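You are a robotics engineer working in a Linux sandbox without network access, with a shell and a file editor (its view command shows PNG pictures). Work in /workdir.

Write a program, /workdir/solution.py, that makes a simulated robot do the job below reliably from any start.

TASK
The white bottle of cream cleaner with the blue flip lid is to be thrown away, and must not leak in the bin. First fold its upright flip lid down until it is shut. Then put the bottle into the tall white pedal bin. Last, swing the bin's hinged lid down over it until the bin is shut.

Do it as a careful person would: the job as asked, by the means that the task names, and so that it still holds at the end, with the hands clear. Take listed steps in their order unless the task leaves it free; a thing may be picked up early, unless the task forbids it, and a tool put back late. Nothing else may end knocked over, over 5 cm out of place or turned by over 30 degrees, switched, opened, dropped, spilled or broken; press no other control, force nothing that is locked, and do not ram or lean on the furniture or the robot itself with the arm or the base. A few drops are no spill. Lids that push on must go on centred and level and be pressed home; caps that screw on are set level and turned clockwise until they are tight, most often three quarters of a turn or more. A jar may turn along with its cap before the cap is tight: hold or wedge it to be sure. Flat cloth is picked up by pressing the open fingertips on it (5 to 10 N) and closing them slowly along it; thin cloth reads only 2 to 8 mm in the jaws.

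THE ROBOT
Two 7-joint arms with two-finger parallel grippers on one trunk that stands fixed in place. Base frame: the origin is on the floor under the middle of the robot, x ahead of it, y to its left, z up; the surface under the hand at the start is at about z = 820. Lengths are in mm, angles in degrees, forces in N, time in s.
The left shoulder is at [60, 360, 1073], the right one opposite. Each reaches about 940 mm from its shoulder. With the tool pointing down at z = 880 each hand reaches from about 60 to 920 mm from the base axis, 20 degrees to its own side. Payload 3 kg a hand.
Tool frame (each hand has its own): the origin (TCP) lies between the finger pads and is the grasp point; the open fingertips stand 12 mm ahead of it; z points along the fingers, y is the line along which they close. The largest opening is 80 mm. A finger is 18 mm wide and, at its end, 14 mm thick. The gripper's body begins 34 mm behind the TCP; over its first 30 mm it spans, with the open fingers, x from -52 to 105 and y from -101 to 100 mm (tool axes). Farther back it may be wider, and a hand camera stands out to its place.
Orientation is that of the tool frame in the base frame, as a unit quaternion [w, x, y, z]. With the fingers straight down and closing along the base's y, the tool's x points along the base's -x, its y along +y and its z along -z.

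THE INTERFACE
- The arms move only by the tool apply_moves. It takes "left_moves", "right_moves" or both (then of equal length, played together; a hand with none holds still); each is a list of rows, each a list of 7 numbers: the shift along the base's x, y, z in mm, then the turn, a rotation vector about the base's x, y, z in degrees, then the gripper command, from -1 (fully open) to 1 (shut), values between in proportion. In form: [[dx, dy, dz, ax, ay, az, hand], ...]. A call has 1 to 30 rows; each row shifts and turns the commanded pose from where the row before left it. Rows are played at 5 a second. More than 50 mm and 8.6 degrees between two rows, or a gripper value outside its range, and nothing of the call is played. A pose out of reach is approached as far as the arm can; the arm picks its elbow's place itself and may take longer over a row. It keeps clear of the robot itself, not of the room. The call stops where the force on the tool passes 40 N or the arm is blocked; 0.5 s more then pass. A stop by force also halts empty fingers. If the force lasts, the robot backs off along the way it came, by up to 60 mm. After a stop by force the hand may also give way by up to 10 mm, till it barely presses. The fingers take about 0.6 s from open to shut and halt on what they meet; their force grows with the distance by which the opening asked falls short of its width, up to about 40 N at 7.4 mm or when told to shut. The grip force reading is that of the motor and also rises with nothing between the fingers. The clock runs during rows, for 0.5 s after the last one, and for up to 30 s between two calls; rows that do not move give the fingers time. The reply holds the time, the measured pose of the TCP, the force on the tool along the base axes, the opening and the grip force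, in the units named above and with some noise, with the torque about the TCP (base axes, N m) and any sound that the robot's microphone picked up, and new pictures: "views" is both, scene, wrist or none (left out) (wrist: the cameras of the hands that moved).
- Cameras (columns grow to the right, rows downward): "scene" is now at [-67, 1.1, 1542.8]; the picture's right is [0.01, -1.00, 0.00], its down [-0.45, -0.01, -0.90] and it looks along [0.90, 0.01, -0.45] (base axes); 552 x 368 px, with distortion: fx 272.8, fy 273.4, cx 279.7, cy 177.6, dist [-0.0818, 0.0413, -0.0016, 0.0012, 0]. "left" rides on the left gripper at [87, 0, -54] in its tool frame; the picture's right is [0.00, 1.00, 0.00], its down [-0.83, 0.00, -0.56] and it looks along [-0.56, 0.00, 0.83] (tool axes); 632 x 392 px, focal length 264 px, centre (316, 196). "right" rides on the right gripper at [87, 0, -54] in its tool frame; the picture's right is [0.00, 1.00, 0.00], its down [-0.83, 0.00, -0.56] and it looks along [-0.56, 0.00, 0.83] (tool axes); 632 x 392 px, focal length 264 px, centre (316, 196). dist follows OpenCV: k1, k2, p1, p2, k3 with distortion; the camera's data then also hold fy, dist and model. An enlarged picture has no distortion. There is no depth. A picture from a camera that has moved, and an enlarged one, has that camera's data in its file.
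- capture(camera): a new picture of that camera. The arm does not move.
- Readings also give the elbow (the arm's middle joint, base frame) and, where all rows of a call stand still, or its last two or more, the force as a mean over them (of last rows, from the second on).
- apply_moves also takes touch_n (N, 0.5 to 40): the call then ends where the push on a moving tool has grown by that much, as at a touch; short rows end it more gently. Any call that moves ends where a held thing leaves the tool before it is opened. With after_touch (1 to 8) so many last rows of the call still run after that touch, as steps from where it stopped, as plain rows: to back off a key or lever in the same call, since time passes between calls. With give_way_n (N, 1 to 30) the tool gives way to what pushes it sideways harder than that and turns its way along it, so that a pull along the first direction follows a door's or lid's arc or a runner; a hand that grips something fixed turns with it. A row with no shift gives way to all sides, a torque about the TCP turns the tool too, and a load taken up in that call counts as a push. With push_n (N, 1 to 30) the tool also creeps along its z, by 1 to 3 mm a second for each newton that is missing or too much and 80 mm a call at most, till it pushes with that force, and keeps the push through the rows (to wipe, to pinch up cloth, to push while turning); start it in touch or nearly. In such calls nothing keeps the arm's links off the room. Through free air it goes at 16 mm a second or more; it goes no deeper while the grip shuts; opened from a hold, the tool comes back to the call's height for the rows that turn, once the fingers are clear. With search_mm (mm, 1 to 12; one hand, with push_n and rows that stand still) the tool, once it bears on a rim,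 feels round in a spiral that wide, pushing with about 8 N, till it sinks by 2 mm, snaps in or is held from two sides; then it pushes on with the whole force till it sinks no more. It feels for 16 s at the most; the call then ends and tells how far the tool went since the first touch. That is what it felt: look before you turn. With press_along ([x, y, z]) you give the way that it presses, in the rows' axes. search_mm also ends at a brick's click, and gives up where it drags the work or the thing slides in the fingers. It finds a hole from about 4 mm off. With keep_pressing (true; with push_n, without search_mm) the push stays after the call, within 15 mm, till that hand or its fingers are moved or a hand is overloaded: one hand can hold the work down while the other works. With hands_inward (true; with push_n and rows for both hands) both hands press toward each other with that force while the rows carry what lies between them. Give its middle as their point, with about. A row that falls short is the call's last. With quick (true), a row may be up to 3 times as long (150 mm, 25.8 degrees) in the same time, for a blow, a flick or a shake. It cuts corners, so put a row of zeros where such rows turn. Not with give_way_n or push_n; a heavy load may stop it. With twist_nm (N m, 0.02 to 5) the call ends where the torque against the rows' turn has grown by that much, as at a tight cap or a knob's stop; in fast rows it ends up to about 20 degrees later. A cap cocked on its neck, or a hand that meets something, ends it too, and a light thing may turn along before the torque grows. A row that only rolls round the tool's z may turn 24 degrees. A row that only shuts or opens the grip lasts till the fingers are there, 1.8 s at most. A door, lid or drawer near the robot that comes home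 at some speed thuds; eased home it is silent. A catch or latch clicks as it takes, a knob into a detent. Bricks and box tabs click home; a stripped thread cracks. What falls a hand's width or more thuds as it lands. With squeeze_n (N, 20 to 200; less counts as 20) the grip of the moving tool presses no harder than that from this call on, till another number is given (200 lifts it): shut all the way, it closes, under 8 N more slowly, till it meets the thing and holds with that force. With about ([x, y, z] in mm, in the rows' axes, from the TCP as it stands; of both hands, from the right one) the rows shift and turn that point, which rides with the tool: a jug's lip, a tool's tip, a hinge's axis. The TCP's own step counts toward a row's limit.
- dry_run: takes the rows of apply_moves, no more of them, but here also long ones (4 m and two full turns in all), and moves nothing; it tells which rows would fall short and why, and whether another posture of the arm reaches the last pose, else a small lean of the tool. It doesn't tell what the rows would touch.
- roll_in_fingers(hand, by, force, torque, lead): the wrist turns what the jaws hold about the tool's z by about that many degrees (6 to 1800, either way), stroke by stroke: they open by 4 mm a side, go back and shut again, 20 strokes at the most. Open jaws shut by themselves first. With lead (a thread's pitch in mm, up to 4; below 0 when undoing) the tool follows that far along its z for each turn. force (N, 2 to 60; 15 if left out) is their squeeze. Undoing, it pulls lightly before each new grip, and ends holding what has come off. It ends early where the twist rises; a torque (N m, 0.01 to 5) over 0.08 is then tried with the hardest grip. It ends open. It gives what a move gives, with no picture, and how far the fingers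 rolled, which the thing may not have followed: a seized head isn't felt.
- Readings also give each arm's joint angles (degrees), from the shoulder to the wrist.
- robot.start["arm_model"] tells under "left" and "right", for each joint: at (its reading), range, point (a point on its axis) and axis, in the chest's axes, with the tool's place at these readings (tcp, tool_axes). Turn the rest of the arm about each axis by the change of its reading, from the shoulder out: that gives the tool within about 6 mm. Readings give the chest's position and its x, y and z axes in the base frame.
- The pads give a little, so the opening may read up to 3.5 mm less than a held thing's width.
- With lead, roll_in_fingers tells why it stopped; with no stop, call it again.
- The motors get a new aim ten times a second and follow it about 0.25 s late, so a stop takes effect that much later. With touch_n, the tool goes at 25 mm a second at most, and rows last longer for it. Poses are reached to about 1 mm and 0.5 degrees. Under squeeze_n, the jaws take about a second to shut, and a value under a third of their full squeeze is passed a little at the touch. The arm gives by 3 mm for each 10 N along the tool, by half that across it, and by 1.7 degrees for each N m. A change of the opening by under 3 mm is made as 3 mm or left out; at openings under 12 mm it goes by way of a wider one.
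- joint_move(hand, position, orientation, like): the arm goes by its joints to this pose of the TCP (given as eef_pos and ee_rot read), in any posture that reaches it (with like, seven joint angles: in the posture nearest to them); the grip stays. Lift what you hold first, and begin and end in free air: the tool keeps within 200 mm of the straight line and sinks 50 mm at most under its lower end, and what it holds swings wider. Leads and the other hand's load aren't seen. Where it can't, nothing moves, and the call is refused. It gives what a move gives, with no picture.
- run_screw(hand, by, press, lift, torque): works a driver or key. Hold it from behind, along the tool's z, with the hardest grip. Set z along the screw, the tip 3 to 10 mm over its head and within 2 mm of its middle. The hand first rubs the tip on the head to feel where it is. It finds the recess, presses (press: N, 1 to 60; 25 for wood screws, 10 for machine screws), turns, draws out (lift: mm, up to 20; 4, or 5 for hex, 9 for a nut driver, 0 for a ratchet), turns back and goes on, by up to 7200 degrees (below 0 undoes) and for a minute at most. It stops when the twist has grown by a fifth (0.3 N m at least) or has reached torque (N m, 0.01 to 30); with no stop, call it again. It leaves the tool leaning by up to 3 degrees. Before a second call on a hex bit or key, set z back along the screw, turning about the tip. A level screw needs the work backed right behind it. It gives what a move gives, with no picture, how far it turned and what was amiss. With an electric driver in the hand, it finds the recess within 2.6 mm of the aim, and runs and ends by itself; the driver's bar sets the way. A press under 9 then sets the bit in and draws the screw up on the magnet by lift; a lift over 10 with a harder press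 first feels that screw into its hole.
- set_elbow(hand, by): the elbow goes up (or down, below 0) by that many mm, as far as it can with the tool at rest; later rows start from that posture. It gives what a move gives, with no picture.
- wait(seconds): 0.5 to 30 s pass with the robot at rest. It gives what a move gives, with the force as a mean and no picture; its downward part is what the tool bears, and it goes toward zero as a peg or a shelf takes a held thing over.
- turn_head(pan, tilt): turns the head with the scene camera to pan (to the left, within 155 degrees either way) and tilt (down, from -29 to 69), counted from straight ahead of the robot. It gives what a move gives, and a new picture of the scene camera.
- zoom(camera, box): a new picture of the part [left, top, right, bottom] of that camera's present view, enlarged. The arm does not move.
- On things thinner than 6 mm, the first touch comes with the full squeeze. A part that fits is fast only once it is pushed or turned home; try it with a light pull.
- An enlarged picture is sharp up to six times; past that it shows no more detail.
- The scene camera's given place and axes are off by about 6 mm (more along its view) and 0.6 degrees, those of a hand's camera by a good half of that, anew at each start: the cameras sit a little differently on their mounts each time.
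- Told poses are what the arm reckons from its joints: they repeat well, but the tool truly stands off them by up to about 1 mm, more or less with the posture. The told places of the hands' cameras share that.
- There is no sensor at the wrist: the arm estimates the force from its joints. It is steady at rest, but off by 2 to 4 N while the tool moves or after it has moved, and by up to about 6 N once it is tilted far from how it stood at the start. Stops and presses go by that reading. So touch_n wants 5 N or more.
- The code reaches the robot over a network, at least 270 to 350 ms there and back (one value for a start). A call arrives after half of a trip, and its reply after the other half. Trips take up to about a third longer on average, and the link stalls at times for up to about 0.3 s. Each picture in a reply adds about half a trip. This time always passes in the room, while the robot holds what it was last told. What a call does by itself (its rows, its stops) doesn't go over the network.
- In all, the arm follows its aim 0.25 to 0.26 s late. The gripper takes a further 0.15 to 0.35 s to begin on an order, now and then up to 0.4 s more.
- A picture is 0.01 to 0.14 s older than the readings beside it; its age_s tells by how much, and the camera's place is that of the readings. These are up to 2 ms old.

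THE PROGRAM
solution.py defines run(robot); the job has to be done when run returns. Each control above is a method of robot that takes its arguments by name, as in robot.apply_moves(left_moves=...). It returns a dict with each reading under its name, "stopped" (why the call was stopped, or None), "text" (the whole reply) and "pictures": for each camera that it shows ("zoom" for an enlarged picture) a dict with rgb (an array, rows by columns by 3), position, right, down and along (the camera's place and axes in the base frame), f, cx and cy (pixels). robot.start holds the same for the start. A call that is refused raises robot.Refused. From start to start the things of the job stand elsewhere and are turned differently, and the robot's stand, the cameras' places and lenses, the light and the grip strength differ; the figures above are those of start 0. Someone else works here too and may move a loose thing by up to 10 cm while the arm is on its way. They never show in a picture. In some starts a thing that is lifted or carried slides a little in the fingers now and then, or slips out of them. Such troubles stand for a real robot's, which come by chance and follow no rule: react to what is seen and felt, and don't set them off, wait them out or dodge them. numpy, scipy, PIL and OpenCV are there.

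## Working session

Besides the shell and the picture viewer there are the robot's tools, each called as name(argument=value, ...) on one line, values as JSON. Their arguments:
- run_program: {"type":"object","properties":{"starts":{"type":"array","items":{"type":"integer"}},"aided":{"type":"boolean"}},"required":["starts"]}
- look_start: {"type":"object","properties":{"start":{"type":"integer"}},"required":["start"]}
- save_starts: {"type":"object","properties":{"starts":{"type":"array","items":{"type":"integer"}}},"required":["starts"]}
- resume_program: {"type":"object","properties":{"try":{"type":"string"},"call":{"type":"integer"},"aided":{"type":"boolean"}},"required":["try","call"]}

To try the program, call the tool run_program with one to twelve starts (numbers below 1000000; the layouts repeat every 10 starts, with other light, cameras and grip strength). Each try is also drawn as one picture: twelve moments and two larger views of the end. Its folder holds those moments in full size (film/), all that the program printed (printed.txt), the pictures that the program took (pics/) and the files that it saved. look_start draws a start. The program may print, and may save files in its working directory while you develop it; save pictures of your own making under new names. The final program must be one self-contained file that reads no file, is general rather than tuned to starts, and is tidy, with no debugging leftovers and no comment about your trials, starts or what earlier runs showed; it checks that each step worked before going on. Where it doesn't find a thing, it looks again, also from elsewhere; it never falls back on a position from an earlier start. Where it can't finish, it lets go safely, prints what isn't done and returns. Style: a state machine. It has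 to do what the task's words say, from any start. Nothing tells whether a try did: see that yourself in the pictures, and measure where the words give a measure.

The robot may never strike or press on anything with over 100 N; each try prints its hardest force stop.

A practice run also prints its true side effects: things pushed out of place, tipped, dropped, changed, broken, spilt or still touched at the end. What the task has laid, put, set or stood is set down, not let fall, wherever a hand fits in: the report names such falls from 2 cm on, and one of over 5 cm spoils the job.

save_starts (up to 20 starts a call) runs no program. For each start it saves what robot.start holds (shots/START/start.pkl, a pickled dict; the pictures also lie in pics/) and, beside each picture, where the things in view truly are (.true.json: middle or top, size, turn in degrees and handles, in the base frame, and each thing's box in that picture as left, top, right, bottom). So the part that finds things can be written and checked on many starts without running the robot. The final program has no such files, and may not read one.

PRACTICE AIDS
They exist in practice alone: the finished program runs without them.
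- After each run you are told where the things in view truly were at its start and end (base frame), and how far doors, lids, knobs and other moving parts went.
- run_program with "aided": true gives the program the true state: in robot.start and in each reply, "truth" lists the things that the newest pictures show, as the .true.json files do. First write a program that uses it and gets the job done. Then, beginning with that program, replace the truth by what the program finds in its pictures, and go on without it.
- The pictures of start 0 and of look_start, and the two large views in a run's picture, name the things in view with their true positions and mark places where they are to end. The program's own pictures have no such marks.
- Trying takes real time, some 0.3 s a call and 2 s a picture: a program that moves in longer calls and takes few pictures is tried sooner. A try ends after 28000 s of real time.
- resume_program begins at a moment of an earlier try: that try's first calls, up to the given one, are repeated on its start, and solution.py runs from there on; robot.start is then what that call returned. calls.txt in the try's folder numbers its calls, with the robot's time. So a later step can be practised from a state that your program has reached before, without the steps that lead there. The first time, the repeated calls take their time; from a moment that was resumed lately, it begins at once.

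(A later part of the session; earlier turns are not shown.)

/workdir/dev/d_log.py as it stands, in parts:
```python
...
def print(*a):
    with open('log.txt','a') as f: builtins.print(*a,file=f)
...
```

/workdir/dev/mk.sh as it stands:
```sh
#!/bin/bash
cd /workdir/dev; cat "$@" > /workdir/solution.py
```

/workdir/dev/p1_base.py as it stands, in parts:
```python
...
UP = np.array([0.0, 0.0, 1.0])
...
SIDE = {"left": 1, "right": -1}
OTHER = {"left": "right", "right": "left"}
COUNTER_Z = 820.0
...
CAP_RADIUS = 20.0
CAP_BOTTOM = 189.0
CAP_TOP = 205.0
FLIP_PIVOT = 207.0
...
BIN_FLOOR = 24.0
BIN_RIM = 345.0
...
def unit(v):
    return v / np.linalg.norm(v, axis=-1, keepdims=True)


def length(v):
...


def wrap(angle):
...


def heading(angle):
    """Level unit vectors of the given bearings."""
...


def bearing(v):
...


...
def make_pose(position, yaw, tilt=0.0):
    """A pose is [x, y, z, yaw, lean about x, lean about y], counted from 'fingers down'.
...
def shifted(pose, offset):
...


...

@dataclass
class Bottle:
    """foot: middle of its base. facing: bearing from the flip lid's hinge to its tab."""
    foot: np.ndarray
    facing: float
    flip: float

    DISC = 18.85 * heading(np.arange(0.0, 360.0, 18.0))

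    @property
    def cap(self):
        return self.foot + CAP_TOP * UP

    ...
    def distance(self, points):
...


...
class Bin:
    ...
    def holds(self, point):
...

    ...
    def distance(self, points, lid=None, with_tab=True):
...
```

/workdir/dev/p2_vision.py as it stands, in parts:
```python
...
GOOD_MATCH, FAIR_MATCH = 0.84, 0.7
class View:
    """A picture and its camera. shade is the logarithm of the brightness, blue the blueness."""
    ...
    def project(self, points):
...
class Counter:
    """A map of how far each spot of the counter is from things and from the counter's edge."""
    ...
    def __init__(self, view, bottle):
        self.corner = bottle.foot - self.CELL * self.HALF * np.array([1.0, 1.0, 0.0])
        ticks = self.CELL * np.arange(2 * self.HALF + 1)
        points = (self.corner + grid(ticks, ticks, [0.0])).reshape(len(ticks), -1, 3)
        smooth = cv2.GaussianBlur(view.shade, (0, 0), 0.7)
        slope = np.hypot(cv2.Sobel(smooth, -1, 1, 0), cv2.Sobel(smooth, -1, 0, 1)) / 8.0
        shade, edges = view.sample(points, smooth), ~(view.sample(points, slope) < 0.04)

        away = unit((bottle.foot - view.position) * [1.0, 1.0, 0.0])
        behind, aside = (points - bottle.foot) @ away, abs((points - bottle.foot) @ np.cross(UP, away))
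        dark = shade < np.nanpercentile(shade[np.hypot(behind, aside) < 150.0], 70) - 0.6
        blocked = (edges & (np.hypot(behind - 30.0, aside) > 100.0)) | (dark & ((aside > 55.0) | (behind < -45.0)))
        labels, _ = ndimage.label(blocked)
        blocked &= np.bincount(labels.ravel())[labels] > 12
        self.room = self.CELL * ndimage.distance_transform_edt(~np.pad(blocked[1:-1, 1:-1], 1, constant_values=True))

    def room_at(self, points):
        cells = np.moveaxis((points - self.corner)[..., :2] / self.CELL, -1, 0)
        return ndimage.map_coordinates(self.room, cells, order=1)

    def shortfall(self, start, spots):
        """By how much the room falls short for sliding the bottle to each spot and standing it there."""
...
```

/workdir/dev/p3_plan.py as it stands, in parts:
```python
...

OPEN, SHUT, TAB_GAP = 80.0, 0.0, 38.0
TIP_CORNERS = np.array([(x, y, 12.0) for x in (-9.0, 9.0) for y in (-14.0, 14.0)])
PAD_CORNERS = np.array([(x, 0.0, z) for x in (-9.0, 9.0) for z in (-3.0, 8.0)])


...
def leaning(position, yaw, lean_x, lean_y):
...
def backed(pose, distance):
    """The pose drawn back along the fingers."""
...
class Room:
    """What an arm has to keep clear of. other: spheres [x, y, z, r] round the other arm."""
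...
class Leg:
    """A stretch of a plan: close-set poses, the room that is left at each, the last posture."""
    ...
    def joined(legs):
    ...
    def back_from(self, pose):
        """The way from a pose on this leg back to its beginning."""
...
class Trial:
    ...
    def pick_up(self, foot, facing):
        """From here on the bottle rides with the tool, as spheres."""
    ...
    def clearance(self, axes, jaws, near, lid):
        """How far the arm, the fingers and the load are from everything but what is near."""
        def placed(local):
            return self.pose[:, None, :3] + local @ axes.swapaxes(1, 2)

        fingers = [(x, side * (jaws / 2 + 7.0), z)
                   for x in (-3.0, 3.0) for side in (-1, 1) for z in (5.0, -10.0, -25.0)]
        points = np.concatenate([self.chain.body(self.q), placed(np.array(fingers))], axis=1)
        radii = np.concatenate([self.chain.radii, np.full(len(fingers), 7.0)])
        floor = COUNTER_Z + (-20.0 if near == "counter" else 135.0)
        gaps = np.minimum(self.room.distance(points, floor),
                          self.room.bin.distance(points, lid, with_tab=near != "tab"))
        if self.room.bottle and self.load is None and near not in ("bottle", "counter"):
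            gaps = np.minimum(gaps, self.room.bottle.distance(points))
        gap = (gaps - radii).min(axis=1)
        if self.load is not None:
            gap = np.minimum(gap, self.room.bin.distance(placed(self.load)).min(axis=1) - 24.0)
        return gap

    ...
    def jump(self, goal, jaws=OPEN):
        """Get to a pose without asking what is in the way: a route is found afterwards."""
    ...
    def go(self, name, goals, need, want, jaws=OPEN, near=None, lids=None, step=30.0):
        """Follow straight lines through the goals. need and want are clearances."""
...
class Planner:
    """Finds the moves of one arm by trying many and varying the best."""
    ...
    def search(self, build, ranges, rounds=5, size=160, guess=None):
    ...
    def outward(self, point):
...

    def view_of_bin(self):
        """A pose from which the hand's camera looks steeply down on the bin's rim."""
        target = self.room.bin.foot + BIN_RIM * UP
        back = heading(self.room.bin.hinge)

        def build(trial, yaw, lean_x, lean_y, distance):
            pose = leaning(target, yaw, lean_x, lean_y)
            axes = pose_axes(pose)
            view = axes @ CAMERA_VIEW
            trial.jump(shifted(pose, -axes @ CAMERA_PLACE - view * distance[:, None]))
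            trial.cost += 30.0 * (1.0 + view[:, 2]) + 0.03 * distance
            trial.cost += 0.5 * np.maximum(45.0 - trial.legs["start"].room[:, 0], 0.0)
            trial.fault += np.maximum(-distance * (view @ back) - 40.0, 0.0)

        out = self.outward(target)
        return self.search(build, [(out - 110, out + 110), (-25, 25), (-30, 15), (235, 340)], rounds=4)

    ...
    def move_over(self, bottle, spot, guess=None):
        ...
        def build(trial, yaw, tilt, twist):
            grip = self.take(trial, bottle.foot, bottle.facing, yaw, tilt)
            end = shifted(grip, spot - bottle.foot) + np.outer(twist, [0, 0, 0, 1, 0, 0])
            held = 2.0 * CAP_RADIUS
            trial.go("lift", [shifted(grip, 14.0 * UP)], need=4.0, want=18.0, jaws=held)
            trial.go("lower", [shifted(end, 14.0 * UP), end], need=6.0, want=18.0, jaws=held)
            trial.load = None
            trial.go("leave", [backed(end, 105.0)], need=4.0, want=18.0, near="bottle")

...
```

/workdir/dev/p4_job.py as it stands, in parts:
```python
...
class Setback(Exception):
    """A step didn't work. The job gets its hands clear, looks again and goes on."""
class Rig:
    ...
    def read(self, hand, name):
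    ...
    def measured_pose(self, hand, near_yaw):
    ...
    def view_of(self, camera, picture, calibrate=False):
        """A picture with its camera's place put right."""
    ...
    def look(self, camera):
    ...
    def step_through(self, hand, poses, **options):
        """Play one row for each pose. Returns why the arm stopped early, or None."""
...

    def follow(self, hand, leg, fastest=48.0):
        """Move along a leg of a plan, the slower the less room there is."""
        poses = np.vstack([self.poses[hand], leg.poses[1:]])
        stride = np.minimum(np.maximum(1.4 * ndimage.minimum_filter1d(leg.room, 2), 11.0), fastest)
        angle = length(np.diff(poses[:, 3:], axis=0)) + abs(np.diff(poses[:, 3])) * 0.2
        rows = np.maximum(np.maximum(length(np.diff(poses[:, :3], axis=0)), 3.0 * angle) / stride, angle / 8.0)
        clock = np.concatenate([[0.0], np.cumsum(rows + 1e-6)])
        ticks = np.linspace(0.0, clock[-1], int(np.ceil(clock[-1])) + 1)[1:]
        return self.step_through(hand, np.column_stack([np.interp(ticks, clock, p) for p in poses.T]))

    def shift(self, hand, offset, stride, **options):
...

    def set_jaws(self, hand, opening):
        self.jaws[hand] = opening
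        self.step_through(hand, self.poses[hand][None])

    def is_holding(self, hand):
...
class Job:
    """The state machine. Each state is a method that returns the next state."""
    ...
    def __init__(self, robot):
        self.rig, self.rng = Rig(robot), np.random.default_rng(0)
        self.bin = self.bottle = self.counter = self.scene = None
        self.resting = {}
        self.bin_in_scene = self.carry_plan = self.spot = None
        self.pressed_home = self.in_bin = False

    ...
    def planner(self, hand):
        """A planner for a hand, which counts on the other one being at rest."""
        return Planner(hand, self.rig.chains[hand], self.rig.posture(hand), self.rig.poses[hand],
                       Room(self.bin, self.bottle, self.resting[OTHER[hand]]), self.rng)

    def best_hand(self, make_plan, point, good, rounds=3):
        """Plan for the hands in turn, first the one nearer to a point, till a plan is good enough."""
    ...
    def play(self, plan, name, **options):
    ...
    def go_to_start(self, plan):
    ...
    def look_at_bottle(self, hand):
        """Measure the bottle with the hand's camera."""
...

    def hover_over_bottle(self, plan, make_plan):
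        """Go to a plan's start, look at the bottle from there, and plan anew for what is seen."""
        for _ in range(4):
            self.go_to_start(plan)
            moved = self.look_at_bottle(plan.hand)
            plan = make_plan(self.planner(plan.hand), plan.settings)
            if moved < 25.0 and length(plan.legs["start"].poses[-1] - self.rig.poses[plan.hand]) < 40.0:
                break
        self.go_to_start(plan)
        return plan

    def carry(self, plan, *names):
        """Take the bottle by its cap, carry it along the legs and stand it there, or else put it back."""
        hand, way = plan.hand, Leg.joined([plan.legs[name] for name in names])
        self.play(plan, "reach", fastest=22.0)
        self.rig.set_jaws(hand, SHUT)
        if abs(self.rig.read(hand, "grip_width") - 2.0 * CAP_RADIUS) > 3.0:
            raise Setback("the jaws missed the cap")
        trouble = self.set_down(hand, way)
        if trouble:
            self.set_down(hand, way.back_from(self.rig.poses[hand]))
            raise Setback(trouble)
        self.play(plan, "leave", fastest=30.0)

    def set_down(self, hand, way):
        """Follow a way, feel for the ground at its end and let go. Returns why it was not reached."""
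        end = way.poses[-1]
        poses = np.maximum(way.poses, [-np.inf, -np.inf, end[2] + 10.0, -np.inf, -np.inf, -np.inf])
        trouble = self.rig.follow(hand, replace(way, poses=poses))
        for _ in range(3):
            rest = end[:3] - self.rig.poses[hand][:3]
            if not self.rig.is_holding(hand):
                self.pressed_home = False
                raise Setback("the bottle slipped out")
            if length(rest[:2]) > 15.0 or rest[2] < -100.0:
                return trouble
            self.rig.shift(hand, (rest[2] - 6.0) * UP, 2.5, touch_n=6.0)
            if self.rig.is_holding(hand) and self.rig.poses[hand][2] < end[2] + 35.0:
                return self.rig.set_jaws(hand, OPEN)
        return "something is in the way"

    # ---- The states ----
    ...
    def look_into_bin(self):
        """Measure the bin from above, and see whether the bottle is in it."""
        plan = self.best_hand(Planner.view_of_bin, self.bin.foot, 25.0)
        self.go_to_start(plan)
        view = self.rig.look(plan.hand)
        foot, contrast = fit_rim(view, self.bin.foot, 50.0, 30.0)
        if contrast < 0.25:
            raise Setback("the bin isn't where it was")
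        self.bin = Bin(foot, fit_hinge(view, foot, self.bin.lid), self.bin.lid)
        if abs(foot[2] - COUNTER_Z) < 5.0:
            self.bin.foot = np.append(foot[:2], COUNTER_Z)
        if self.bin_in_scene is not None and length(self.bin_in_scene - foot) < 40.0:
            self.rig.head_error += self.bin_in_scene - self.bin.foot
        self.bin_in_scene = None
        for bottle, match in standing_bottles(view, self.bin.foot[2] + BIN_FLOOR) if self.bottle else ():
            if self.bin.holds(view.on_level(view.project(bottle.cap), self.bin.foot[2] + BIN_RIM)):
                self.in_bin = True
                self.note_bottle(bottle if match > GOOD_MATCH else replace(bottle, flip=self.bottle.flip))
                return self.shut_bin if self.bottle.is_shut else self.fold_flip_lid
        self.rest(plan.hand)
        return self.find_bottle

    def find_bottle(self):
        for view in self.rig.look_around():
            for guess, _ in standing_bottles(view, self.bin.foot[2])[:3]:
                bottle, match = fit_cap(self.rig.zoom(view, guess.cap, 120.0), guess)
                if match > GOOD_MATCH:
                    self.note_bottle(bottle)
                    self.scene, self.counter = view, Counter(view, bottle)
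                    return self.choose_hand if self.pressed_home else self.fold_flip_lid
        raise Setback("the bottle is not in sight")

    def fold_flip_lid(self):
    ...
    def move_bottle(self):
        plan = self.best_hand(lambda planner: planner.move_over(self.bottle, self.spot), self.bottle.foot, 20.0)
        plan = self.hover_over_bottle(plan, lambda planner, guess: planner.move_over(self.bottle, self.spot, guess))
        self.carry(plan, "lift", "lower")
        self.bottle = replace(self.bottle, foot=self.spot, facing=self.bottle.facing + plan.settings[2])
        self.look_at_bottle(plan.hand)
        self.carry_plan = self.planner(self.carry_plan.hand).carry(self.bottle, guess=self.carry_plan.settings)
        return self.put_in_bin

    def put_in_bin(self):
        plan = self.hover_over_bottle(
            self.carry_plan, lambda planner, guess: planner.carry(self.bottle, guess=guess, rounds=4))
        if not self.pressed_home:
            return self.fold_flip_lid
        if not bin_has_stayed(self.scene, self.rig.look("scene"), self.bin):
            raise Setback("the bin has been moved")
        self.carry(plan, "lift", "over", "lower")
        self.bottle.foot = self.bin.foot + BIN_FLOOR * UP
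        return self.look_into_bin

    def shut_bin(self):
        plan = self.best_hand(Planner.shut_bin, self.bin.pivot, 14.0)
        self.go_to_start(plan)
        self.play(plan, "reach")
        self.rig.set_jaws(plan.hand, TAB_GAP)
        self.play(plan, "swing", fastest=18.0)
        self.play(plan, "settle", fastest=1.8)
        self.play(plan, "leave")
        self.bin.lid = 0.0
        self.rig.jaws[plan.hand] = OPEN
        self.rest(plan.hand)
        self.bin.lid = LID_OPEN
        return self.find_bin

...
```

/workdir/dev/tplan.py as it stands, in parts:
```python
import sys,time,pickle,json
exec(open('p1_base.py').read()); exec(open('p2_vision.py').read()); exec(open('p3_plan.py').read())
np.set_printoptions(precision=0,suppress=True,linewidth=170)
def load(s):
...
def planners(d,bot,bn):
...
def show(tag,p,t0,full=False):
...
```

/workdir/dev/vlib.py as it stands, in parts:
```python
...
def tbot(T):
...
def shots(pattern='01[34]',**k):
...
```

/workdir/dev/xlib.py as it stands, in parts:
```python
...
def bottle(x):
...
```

```bash
cd /workdir/dev; cp p3_plan.py keep/p3_029.py; cp p4_job.py keep/p4_029.py; python3 - <<'E'
def edit(name,pairs):
    s=open(name).read()
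    for a,b in pairs:
        assert s.count(a)==1,(name,a,s.count(a))
        s=s.replace(a,b)
    open(name,'w').write(s)

edit('p1_base.py',[('''CAP_BOTTOM = 189.0
''','''CAP_MIDDLE = 197.0
'''),('''@dataclass
class Bin:''','''@dataclass
class Fallen:
    """The bottle on its side. cap: the middle of its cap. way: bearing from there to its foot."""
    cap: np.ndarray
    way: float

    def along(self, distance):
        return self.cap + np.multiply.outer(distance, heading(self.way))


@dataclass
class Bin:''')])

edit('p2_vision.py',[('''        self.room = self.CELL * ndimage.distance_transform_edt(~np.pad(blocked[1:-1, 1:-1], 1, constant_values=True))
''','''        room = self.CELL * ndimage.distance_transform_edt(~np.pad(blocked[1:-1, 1:-1], 1, constant_values=True))
        labels, _ = ndimage.label(room > min(20.0, room[self.HALF, self.HALF] - 1.0))
        self.room = room * (labels == labels[self.HALF, self.HALF])
''')])

edit('p3_plan.py',[('''OPEN, SHUT, TAB_GAP = 80.0, 0.0, 38.0
''','''OPEN, SHUT, TAB_GAP = 80.0, 0.0, 38.0
LIGHT_SQUEEZE, FULL_SQUEEZE = 20.0, 200.0
SWIVEL_REST = 11.0  # how far from plumb the bottle stops swinging in jaws that squeeze lightly
'''),
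('(-20.0 if near == "counter" else 135.0)','(0.0 if near == "counter" else 135.0)'),
('''    def view_of_bin(self):
        """A pose from which the hand's camera looks steeply down on the bin's rim."""
        target = self.room.bin.foot + BIN_RIM * UP
        back = heading(self.room.bin.hinge)
''','''    def view_of(self, target, nearest):
        """A pose from which the hand's camera looks steeply down on a point, not over the bin's lid."""
        back = heading(self.room.bin.hinge) * self.room.bin.holds(target)
'''),
('(235, 340)], rounds=4)','(nearest, 1.45 * nearest)], rounds=4)'),
('''            trial.go("lift", [shifted(grip, 14.0 * UP)], need=4.0, want=18.0, jaws=held)
            trial.go("lower", [shifted(end, 14.0 * UP), end], need=6.0, want=18.0, jaws=held)
''','''            trial.go("lift", [shifted(grip, 11.0 * UP)], need=4.0, want=18.0, jaws=held)
            trial.go("over", [shifted(end, 11.0 * UP)], need=6.0, want=18.0, jaws=held)
            trial.go("lower", [end], need=6.0, want=18.0, jaws=held)
'''),
('''    def shut_bin(self):''','''    def stand_up(self, fallen, counter, guess=None):
        """Raise the fallen bottle by its cap till it swings down in the jaws, and stand it on a free spot.

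        A lean turns the fingers toward the bottle's foot.
        """
        way, out = heading(fallen.way), self.outward(fallen.cap)

        def build(trial, side, lean, end_lean, share, spot_x, spot_y, twist):
            side = np.where(side < 0, -1.0, 1.0)
            yaw = out + wrap(fallen.way + 90.0 * (1.0 - side) - out)

            def raised(angle):
                c, s, _ = CAP_MIDDLE * heading(angle)
                position = fallen.cap + np.outer(share * (CAP_MIDDLE - c), way) + s * UP
                return make_pose(position, yaw, side * (lean + (end_lean + SWIVEL_REST - lean) * angle / 90.0))

            grip, hanging = backed(raised(0.0), 2.0), shifted(raised(90.0), 8.0 * UP)
            upright = make_pose(hanging[:, :3], yaw, side * end_lean)
            over = upright + np.stack([spot_x, spot_y, 0.0 * yaw, twist, 0.0 * yaw, 0.0 * yaw], axis=-1)
            end = make_pose(over[:, :3] * [1, 1, 0] + (COUNTER_Z + CAP_MIDDLE) * UP, yaw + twist, side * end_lean)
            held = dict(need=4.0, want=18.0, jaws=2.0 * CAP_RADIUS, near="counter")
            trial.jump(shifted(grip, 150.0 * UP))
            trial.go("reach", [grip], need=4.0, want=25.0, near="counter")
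            trial.go("lift", [raised(20.0), raised(45.0), raised(70.0), hanging, upright], **held)
            trial.pick_up(upright[:, :3] - CAP_MIDDLE * UP, fallen.way)
            trial.go("lower", [over, end], **held)
            trial.load = None
            trial.go("leave", [backed(end, 105.0)], need=4.0, want=18.0, near="counter")
            trial.fault += counter.shortfall(upright[:, :3], end[:, :3])
            trial.cost += 0.03 * np.hypot(spot_x, spot_y) + 8.0 * (1.0 - share) + 0.01 * (lean ** 2 + end_lean ** 2)

        return self.search(build, [(-1, 1), (-12, 35), (-18, 12), (0.2, 1.0), (-250, 250), (-300, 300), (-60, 60)],
                           rounds=7, guess=guess)

    def drag(self, fallen, counter, guess=None):
        """Press the shut fingertips on the fallen bottle and draw it to where its cap is clear of the bin."""
        bin_, body = self.room.bin, fallen.along(np.linspace(0.0, 180.0, 5))

        def build(trial, yaw, lean_x, lean_y, shift_x, shift_y):
            shift = np.stack([shift_x, shift_y, 0.0 * yaw], axis=-1)
            press = leaning(body[2] + 0.0 * shift + 35.0 * UP, yaw, lean_x, lean_y)
            close = dict(need=4.0, want=18.0, jaws=SHUT, near="counter")
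            trial.jump(shifted(press, 120.0 * UP))
            trial.go("reach", [shifted(press, 30.0 * UP)], **close)
            trial.go("press", [press], **close)
            trial.go("drag", [shifted(press, shift)], **close)
            trial.go("leave", [shifted(press, shift + 120.0 * UP)], **close)
            gaps = bin_.distance(body + np.linspace(0.0, 1.0, 6)[:, None, None, None] * shift[:, None])
            trial.fault += np.maximum(np.minimum(gaps[0] - 3.0, 45.0) - gaps, 0.0).max(axis=(0, 2))
            trial.fault += np.maximum(45.0 - counter.room_at(body[2] + shift), 0.0)
            trial.cost += 0.3 * np.maximum(130.0 - gaps[-1, :, 0], 0.0) + 0.03 * length(shift)
            trial.cost += 0.1 * np.maximum(50.0 - counter.room_at(body + shift[:, None]), 0.0).sum(axis=1)
            trial.cost += 0.005 * (lean_x ** 2 + lean_y ** 2)

        out = self.outward(fallen.cap)
        return self.search(build, [(out - 140, out + 140), (-25, 25), (-32, 32), (-250, 250), (-250, 250)],
                           rounds=7, guess=guess)

    def shut_bin(self):''')])

edit('p4_job.py',[
('''    def follow(self, hand, leg, fastest=48.0):
        """Move along a leg of a plan, the slower the less room there is."""
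''','''    def steps_along(self, hand, leg, fastest):
        """A pose for each row on a leg of a plan, the closer set the less room there is."""
'''),
('''        return self.step_through(hand, np.column_stack([np.interp(ticks, clock, p) for p in poses.T]))
''','''        return np.column_stack([np.interp(ticks, clock, p) for p in poses.T])

    def follow(self, hand, leg, fastest=48.0, **options):
        return self.step_through(hand, self.steps_along(hand, leg, fastest), **options)
'''),
('''    def set_jaws(self, hand, opening):
        self.jaws[hand] = opening
        self.step_through(hand, self.poses[hand][None])
''','''    def set_jaws(self, hand, opening, squeeze=FULL_SQUEEZE):
        self.jaws[hand] = opening
        self.step_through(hand, self.poses[hand][None], squeeze_n=squeeze)
'''),
('''        self.bin = self.bottle = self.counter = self.scene = None
''','''        self.bin = self.bottle = self.fallen = self.counter = self.scene = None
'''),
('''        self.resting = {}
''','''        self.resting, self.views = {}, []
'''),
('Room(self.bin, self.bottle, self.resting[OTHER[hand]]), self.rng)','Room(self.bin, None if self.fallen else self.bottle, self.resting[OTHER[hand]]), self.rng)'),
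('''    def hover_over_bottle(self, plan, make_plan):''','''    def look_at_fallen(self, hand):
        """Measure the fallen bottle from this view and the last. Returns how far off it was thought."""
        self.views = [self.views[-1], self.rig.look(hand)]
        before, (self.fallen, match) = self.fallen, fit_fallen(self.views, self.fallen)
        if match < FAIR_MATCH:
            raise Setback("the bottle doesn't lie where it did")
        return length(self.fallen.along([0.0, 100.0]) - before.along([0.0, 100.0])).max()

    def hover_over_bottle(self, plan, make_plan):'''),
('''            moved = self.look_at_bottle(plan.hand)
            plan = make''','''            moved = (self.look_at_fallen if self.fallen else self.look_at_bottle)(plan.hand)
            plan = make'''),
('''    def carry(self, plan, *names):
        """Take the bottle by its cap, carry it along the legs and stand it there, or else put it back."""
        hand, way = plan.hand, Leg.joined([plan.legs[name] for name in names])
        self.play(plan, "reach", fastest=22.0)
        self.rig.set_jaws(hand, SHUT)
        if abs(self.rig.read(hand, "grip_width") - 2.0 * CAP_RADIUS) > 3.0:
            raise Setback("the jaws missed the cap")
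        trouble = self.set_down(hand, way)
        if trouble:
            self.set_down(hand, way.back_from(self.rig.poses[hand]))
            raise Setback(trouble)
        self.play(plan, "leave", fastest=30.0)

    def set_down(self, hand, way):
        """Follow a way, feel for the ground at its end and let go. Returns why it was not reached."""
        end = way.poses[-1]
        poses = np.maximum(way.poses, [-np.inf, -np.inf, end[2] + 10.0, -np.inf, -np.inf, -np.inf])
        trouble = self.rig.follow(hand, replace(way, poses=poses))
        for _ in range(3):
            rest = end[:3] - self.rig.poses[hand][:3]
            if not self.rig.is_holding(hand):
                self.pressed_home = False
                raise Setback("the bottle slipped out")
            if length(rest[:2]) > 15.0 or rest[2] < -100.0:
                return trouble
            self.rig.shift(hand, (rest[2] - 6.0) * UP, 2.5, touch_n=6.0)
            if self.rig.is_holding(hand) and self.rig.poses[hand][2] < end[2] + 35.0:
                return self.rig.set_jaws(hand, OPEN)
        return "something is in the way"
''','''    def grip_cap(self, plan, squeeze=FULL_SQUEEZE):
        self.play(plan, "reach", fastest=22.0)
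        self.rig.set_jaws(plan.hand, SHUT, squeeze)
        if abs(self.rig.read(plan.hand, "grip_width") - 2.0 * CAP_RADIUS) > 3.0:
            raise Setback("the jaws missed the cap")

    def check_hold(self, hand):
        if not self.rig.is_holding(hand):
            self.pressed_home = False
            raise Setback("the bottle slipped out")

    def set_down(self, hand, height):
        """Feel for the ground, on which the tool should be at this height. Returns whether the jaws let go."""
        for _ in range(3):
            self.check_hold(hand)
            self.rig.shift(hand, (height - 6.0 - self.rig.poses[hand][2]) * UP, 2.5, touch_n=6.0)
            if self.rig.is_holding(hand) and self.rig.poses[hand][2] < height + 35.0:
                self.rig.set_jaws(hand, OPEN)
                return True
        return False

    def deliver(self, hand, way, fastest):
        """Follow a way with the bottle and stand it at the end. Returns whether that was reached."""
        end, poses = way.poses[-1], way.poses.copy()
        poses[:, 2] = np.maximum(poses[:, 2], end[2] + 10.0)
        self.rig.follow(hand, replace(way, poses=poses), fastest)
        self.check_hold(hand)
        rest = end[:3] - self.rig.poses[hand][:3]
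        return length(rest[:2]) < 15.0 and rest[2] > -100.0 and self.set_down(hand, end[2])
'''),
('self.best_hand(Planner.view_of_bin, self.bin.foot, 25.0)','self.best_hand(lambda planner: planner.view_of(self.bin.foot + BIN_RIM * UP, 235.0), self.bin.foot, 25.0)'),
('''    def find_bottle(self):
''','''    def find_bottle(self):
        self.fallen = None
'''),
('''        raise Setback("the bottle is not in sight")
''','''        if self.bottle:
            return self.find_fallen
        raise Setback("the bottle is not in sight")

    def find_fallen(self):
        """Look down on the counter round the bin, in case the bottle has dropped and lies on its side."""
        for angle in (0.0, -55.0, 55.0, -110.0, 110.0, -165.0):
            target = self.bin.foot + 250.0 * heading(bearing(self.bottle.foot - self.bin.foot) + angle)
            plan = self.best_hand(lambda planner: planner.view_of(target, 380.0), target, 35.0, 1)
            if plan.feasible:
                self.go_to_start(plan)
                self.views = [self.rig.look(plan.hand)]
                for self.fallen, match in fallen_bottles(self.views[0])[:1]:
                    if match > FAIR_MATCH:
                        return self.stand_bottle_up
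        raise Setback("the bottle is not in sight")

    def stand_bottle_up(self):
        def make_plan(planner, guess=None):
            return planner.stand_up(self.fallen, self.counter, guess)

        plan = self.best_hand(make_plan, self.fallen.cap, 40.0, 1)
        if not plan.feasible:
            return self.drag_bottle_clear
        plan = self.hover_over_bottle(plan, make_plan)
        self.grip_cap(plan, LIGHT_SQUEEZE)
        self.play(plan, "lift", fastest=14.0)
        if not self.deliver(plan.hand, plan.legs["lower"], 22.0):
            raise Setback("something is in the way")
        self.play(plan, "leave", fastest=30.0)
        self.fallen, self.bottle.foot = None, np.append(plan.legs["lower"].poses[-1, :2], self.bin.foot[2])
        self.look_at_bottle(plan.hand)
        self.rest(plan.hand)
        return self.find_bottle

    def drag_bottle_clear(self):
        def make_plan(planner, guess=None):
            return planner.drag(self.fallen, self.counter, guess)

        plan = self.hover_over_bottle(self.best_hand(make_plan, self.fallen.cap, 40.0, 1), make_plan)
        hand = plan.hand
        self.rig.set_jaws(hand, SHUT)
        self.play(plan, "reach", fastest=22.0)
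        self.rig.shift(hand, -42.0 * UP, 2.5, touch_n=6.0)
        shift = np.diff(plan.legs["drag"].poses[[0, -1], :3], axis=0)[0]
        self.rig.shift(hand, shift, 9.0, push_n=15.0, press_along=[0.0, 0.0, -1.0])
        self.rig.poses[hand] = self.rig.measured_pose(hand, self.rig.poses[hand][3])
        self.play(plan, "leave", fastest=30.0)
        self.rig.set_jaws(hand, OPEN)
        return self.find_fallen
'''),
('''        self.carry(plan, "lift", "lower")
''','''        hand, slid = plan.hand, False
        self.grip_cap(plan)
        self.play(plan, "lift")
        for pose in self.rig.steps_along(hand, plan.legs["over"], 24.0):
            force = self.rig.read(hand, "wrist_force")[2]
            slid = self.rig.step_through(hand, pose[None]) or self.rig.read(hand, "wrist_force")[2] > force + 4.0
            if slid:
                break
        if not self.set_down(hand, plan.legs["lower"].poses[-1, 2]) or slid:
            raise Setback("the bottle came down early")
        self.play(plan, "leave", fastest=30.0)
'''),
('''        self.carry(plan, "lift", "over", "lower")
''','''        way = Leg.joined([plan.legs[name] for name in ("lift", "over", "lower")])
        self.grip_cap(plan)
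        if not self.deliver(plan.hand, way, 48.0):
            self.deliver(plan.hand, way.back_from(self.rig.poses[plan.hand]), 48.0)
            raise Setback("something is in the way")
        self.play(plan, "leave", fastest=30.0)
'''),
('''        self.bottle.foot = self.bin.foot + BIN_FLOOR * UP
''','''        self.bottle.foot = np.append(way.poses[-1, :2], self.bin.foot[2] + BIN_FLOOR)
'''),
])
E
grep -n CAP_BOTTOM p*.py | grep -v p4_old
cat > d_tfall.py <<'E'

# ---- dev: the fallen bottle from the truth ----
def true_fallen():
    c=np.array(TRUTH['cream cleaner']['centre']); u=unit(np.array(TRUTH['cream cleaner flip lid']['centre'])-c)
    return Fallen(c+94.5*u,float(bearing(-u)))
def fit_fallen(views,guess): return true_fallen(),1.0
def fallen_bottles(view):
    f=true_fallen(); p=view.project(f.cap)
    return [(f,1.0)] if f.cap[2]>800 and 20<p[0]<612 and 20<p[1]<300 else []
E
cat > d_resume.py <<'E'

# ---- dev: a resumed start gets pictures, and what the job knew of the bottle ----
import glob as _glob
_run2=run
_init=Job.__init__
def _resumed(self,robot):
    _init(self,robot)
    mine=np.array(robot.capture(camera='scene')['pictures']['scene']['position'])
    for f in sorted(_glob.glob('/workdir/runs/0[2-9]*/shots.pkl'))[::-1]:
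        S=[s for s in pickle.load(open(f,'rb')) if s['state']=='find_bottle' and not s['zoom'] and s['truth']['cream cleaner']['tilt']<3]
        if S and length(np.array(S[0]['pic']['position'])-mine)<0.2 and S[0]['truth']['pedal bin']['centre'][:2]==approx(TRUTH['pedal bin']['centre'][:2]): break
    else: return print('NOTE no earlier run')
    T=S[0]['truth']; v=View(S[0]['pic']); print('NOTE resumed from',f)
    self.bottle=Bottle(np.array(T['cream cleaner']['centre'][:2]+[820.]),T['cream cleaner']['yaw']-90,0.)
    self.scene,self.counter=v,Counter(v,self.bottle)
class approx:
    def __init__(s,v): s.v=np.array(v)
    def __eq__(s,o): return length(s.v-o)<20
Job.__init__=_resumed
def _first(self):
    for hand in SIDE:
        self.rig.jaws[hand]=OPEN
        p=self.rig.poses[hand]
        if p[2]<1300: self.rig.shift(hand,(1300-p[2])*UP,40.)
        if p[0]>320: self.rig.shift(hand,np.array([300-p[0],0,0]),40.)
    return _back(self)
_back=Job.draw_back; Job.draw_back=_first
def run(robot):
    robot.start['pictures']={h:robot.capture(camera=h)['pictures'][h] for h in SIDE}
    _run2(robot)
E
cat > t6.py <<'E'
exec(open('tplan.py').read().split("if __name__")[0]); exec(open('vlib.py').read())
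TRUTH={}; exec(open('d_tfall.py').read())
for r in sys.argv[1:]:
    S=shots(r); L=int(r.split('start')[1])%10; d,bot,bn=load(L)
    a=[s for s in S if s['state']=='find_bottle'][0]; C=Counter(View(a['pic']),tbot(a['truth'])); TRUTH.update(S[-1]['truth']); f=true_fallen()
    print(r,f,'from bin',round(float(bn.distance(f.cap))))
    for h,p in planners(d,None,bn).items():
        t0=time.time(); show('stand',p.stand_up(f,C),t0); t0=time.time(); show('drag',p.drag(f,C),t0)
E
python3 t6.py 029_start212 029_start219 029_start220 021_start39 026_start41 026_start44 026_start46 026_start55
```

```text
029_start212 Fallen(cap=array([728.8, -90.4, 877. ]), way=173.07278187399083) from bin 198
  stand left   cost  76.5 fault   52.3 t 1.8 start:7 reach:-21 lift:-20 lower:17 leave:68 [  -0.6  -10.6   -8.7    0.8 -103.5 -180.6  -34.1]
  drag  left   cost  85.9 fault    2.2 t 1.0 start:11 reach:4 press:2 drag:8 leave:67 [-173.3    2.1   -5.2 -241.9 -181. ]
  stand right  cost  12.6 fault    0.0 t 1.8 start:36 reach:45 lift:17 lower:19 leave:65 [  -0.7   -2.2   -0.6    0.7 -132.9  -52.2  -46.3]
  drag  right  cost  13.1 fault    0.0 t 1.0 start:40 reach:21 press:21 drag:26 leave:109 [   4.1    0.1   11.4 -226.6 -131.8]
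029_start219 Fallen(cap=array([712.2,  10.6, 862.1]), way=-161.06099573975993) from bin 44
  stand left   cost  84.6 fault  137.1 t 1.7 start:-23 reach:-49 lift:-47 lower:7 leave:80 [  -1.    -1.4   12.     1.   -62.3 -132.9  -49.6]
  drag  left   cost 100.6 fault   17.7 t 1.0 start:4 reach:4 press:-7 drag:7 leave:87 [ -48.7   25.    32.  -183.4 -118.1]
  stand right  cost  71.7 fault  108.8 t 1.8 start:-25 reach:-33 lift:-33 lower:25 leave:63 [ -0.2 -12.  -18.    1.   23.2 -19.2  43.4]
  drag  right  cost  21.2 fault    0.0 t 1.0 start:22 reach:21 press:21 drag:34 leave:90 [  86.3   21.1  -31.1 -110.  -129.5]
029_start220 Fallen(cap=array([572. , -25.8, 843. ]), way=-62.95947609047414) from bin 84
  stand left   cost  26.6 fault    0.0 t 1.6 start:21 reach:6 lift:22 lower:92 leave:95 [ 0.7 -6.2  5.9  0.7  2.9  9.7 23.3]
  drag  left   cost   9.1 fault    0.0 t 0.9 start:27 reach:58 press:39 drag:43 leave:75 [ -16.    -4.2  -12.5   43.2 -111. ]
  stand right  cost  24.5 fault    0.0 t 1.6 start:20 reach:7 lift:23 lower:158 leave:181 [-0.1 -5.1 -1.3  1.   1.2  0.4 -9. ]
  drag  right  cost   7.2 fault    0.0 t 0.9 start:31 reach:63 press:46 drag:46 leave:76 [   1.     0.1    0.3   42.7 -111.1]
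021_start39 Fallen(cap=array([361.3, 206. , 842.1]), way=-79.83791680599924) from bin 56
  stand left   cost  53.2 fault    9.3 t 1.7 start:22 reach:12 lift:-5 lower:22 leave:44 [  1.   -5.9 -10.3   1.   42.6 -48.8  -4. ]
  drag  left   cost  15.5 fault    9.2 t 1.0 start:26 reach:24 press:24 drag:22 leave:74 [   3.4    4.7    6.7   39.8 -249.8]
  stand right  cost  37.9 fault    9.3 t 1.6 start:25 reach:12 lift:-5 lower:21 leave:32 [ -0.8  -0.7 -13.3   1.   34.7   3.1 -23.4]
  drag  right  cost  16.2 fault    9.3 t 1.0 start:29 reach:25 press:24 drag:22 leave:75 [  19.5    1.3    5.8   39.8 -249.8]
026_start41 Fallen(cap=array([ 906.1, -117.5,  843. ]), way=-149.1279166369197) from bin 103
  stand left   cost 137.2 fault 1245.9 t 1.9 start:-40 reach:-53 lift:-56 lower:-27 leave:21 [   0.8   -8.5  -16.6    1.  -120.4   70.7  -23.7]
  drag  left   cost 150.5 fault  413.6 t 1.1 start:-35 reach:-48 press:43 drag:-24 leave:54 [-161.    25.    32.  -250.   -67.6]
  stand right  cost 104.7 fault  660.3 t 1.8 start:-3 reach:-55 lift:-56 lower:40 leave:105 [  -0.2    4.1  -18.     1.    76.7 -127.1  -14.5]
  drag  right  cost  16.0 fault    0.0 t 1.0 start:25 reach:26 press:26 drag:44 leave:74 [ -71.2    7.    27.3  -74.6 -175.3]
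026_start44 Fallen(cap=array([796.4, 125.5, 843. ]), way=-141.00900595749454) from bin 42
  stand left   cost  72.0 fault  150.9 t 1.6 start:-31 reach:-52 lift:-50 lower:49 leave:66 [  0.3  -7.9 -12.6   1.  -30.4 -41.2 -28.3]
  drag  left   cost  83.3 fault    0.2 t 0.9 start:10 reach:10 press:9 drag:19 leave:71 [ 56.4  20.6 -31.4 -77.8 -99.5]
  stand right  cost 104.8 fault  532.0 t 1.9 start:-20 reach:-43 lift:-32 lower:54 leave:205 [  -0.3   -1.9    0.7    1.   -22.5 -237.4   -4.7]
  drag  right  cost  13.9 fault    0.0 t 1.0 start:23 reach:23 press:23 drag:42 leave:74 [  81.6    8.2  -20.5  -79.9 -148.1]
026_start46 Fallen(cap=array([ 680.6, -314.3,  843. ]), way=105.06848815949222) from bin 208
  stand left   cost  88.3 fault  718.8 t 2.0 start:15 reach:10 lift:-7 lower:10 leave:98 [ -0.2  -8.2  -6.9   1.  -71.2 -87.4  11.4]
  drag  left   cost   5.9 fault    0.0 t 0.8 start:25 reach:58 press:37 drag:38 leave:59 [-11.1  -6.9 -14.    1.6  -3.1]
  stand right  cost  14.2 fault    0.0 t 1.6 start:28 reach:13 lift:35 lower:19 leave:58 [ 0.2  0.1  0.5  0.9  4.7 -7.5 -4. ]
  drag  right  cost   3.1 fault    0.0 t 0.7 start:29 reach:76 press:46 drag:46 leave:76 [-2.5  2.4 -1.9 -0.   0.2]
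026_start55 Fallen(cap=array([770.1,  24.5, 859.9]), way=177.8590986336769) from bin 53
  stand left   cost  77.5 fault  140.6 t 1.8 start:-22 reach:-51 lift:-49 lower:16 leave:102 [  0.1 -12.  -17.9   1.  -41.4 -98.9  -1.3]
  drag  left   cost  56.4 fault    0.0 t 0.9 start:12 reach:19 press:19 drag:39 leave:79 [ 54.8  21.6 -23.8 -44.8 -67.6]
  stand right  cost  79.7 fault   91.7 t 1.9 start:-22 reach:-22 lift:-29 lower:13 leave:148 [  -0.3  -12.   -16.2    0.9  -41.8 -179.6   53.1]
  drag  right  cost  18.8 fault    0.0 t 1.0 start:23 reach:23 press:23 drag:46 leave:88 [  69.3   13.3  -31.9  -68.  -110.1]
```

```bash
cd /workdir/dev; cat > ed.py <<'E'
def edit(name,pairs):
    s=open(name).read()
    for a,b in pairs:
        assert s.count(a)==1,(name,a,s.count(a))
        s=s.replace(a,b)
    open(name,'w').write(s)
E
python3 - <<'E'
from ed import edit
edit('p3_plan.py',[
('end_lean, share, spot_x','end_lean, share, aside, spot_x'),
('''                position = fallen.cap + np.outer(share * (CAP_MIDDLE - c), way) + s * UP
''','''                position = fallen.cap + np.outer(share * (CAP_MIDDLE - c), way) + s * UP
                position += np.outer(aside * s / CAP_MIDDLE, np.cross(UP, way))
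'''),
('''            trial.cost += 0.03 * np.hypot(spot_x, spot_y) + 8.0 * (1.0 - share) + 0.01 * (lean ** 2 + end_lean ** 2)

        return self.search(build, [(-1, 1), (-12, 35), (-18, 12), (0.2, 1.0), (-250, 250), (-300, 300), (-60, 60)],
                           rounds=7, guess=guess)
''','''            trial.cost += 0.03 * np.hypot(spot_x, spot_y) + 8.0 * (1.0 - share)
            trial.cost += 0.01 * (lean ** 2 + end_lean ** 2 + aside ** 2)

        ranges = [(-1, 1), (-12, 35), (-18, 12), (0.2, 1.0), (-35, 35), (-250, 250), (-300, 300), (-60, 60)]
        return self.search(build, ranges, rounds=7, guess=guess)
''')])
E
python3 t6.py 021_start39; ./mk.sh p1_base.py p2_vision.py p3_plan.py p4_job.py d_log.py d_tfall.py d_resume.py
```

```text
021_start39 Fallen(cap=array([361.3, 206. , 842.1]), way=-79.83791680599924) from bin 56
  stand left   cost  42.8 fault    0.0 t 1.7 start:23 reach:12 lift:15 lower:24 leave:41 [   0.6   -4.8    1.2    0.9  -24.    57.  -101.5   52.4]
  drag  left   cost  21.4 fault    8.7 t 1.0 start:23 reach:36 press:24 drag:21 leave:74 [  15.7    8.4   -0.6   37.2 -220.9]
  stand right  cost  24.0 fault    0.0 t 1.7 start:26 reach:12 lift:15 lower:33 leave:34 [ -0.7   2.4   4.1   1.  -24.4  53.3 -11.3 -36.1]
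  drag  right  cost  25.2 fault    8.6 t 1.0 start:20 reach:20 press:20 drag:18 leave:73 [  46.5  -11.8   12.9   38.2 -222.3]
```

resume_program(try="029_start219", call=26, aided=true)

```text
start 219: the program ran to its end; ended at 327 s after 126 calls; force stops 0; side effects: none; picture: runs/030_start219/film.png
truly, at the start (base frame, mm): cream cleaner flip lid middle [467.0, -176.0, 1046.0], turned to 100.0 degrees (shut 0.0, open 150.0); cream cleaner middle [492.0, -186.0, 923.0], turned 69.0 degrees; pedal bin middle [600.0, 140.0, 992.0], turned -90.0 degrees; pedal bin lid middle [748.0, 140.0, 1294.0], turned to 94.0 degrees (shut 0.0, open 94.0)
truly, at the end (base frame, mm): cream cleaner flip lid middle [611.0, 143.0, 1054.0], turned to -0.0 degrees (shut 0.0, open 150.0); cream cleaner middle [611.0, 143.0, 947.0], turned 130.0 degrees; pedal bin middle [600.0, 141.0, 992.0], turned -90.0 degrees; pedal bin lid middle [599.0, 141.0, 1183.0], turned to -0.0 degrees (shut 0.0, open 94.0)
truly, parts that move: cream cleaner flip lid turns from 0 (shut) to 150 (open) degrees: 100 at the start, -0 to 100 on the way, -0 at the end; pedal bin lid turns from 0 (shut) to 94 (open) degrees: 94 at the start, -0 to 94 on the way, -0 at the end; kitchen scale tare button slides from 0 (shut) to 2 (open) mm: -0 at the start, -0 to -0 on the way, -0 at the end; pedal turns from 0 (shut) to 6 (open) degrees: -0 at the start, -0 to -0 on the way, -0 at the end; dial turns from 0 (shut) to 355 (open) degrees: 0 at the start, 0 to 0 on the way, 0 at the end; rice cooker heat dial turns from 210 (shut) to 0 (open) degrees: 210 at the start, 210 to 210 on the way, 210 at the end; top drawer of the left unit slides from 0 (shut) to 635 (open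) mm: 0 at the start, 0 to 0 on the way, 0 at the end; right double base unit door turns from 0 (shut) to 82 (open) degrees: 0 at the start, 0 to 0 on the way, 0 at the end
```

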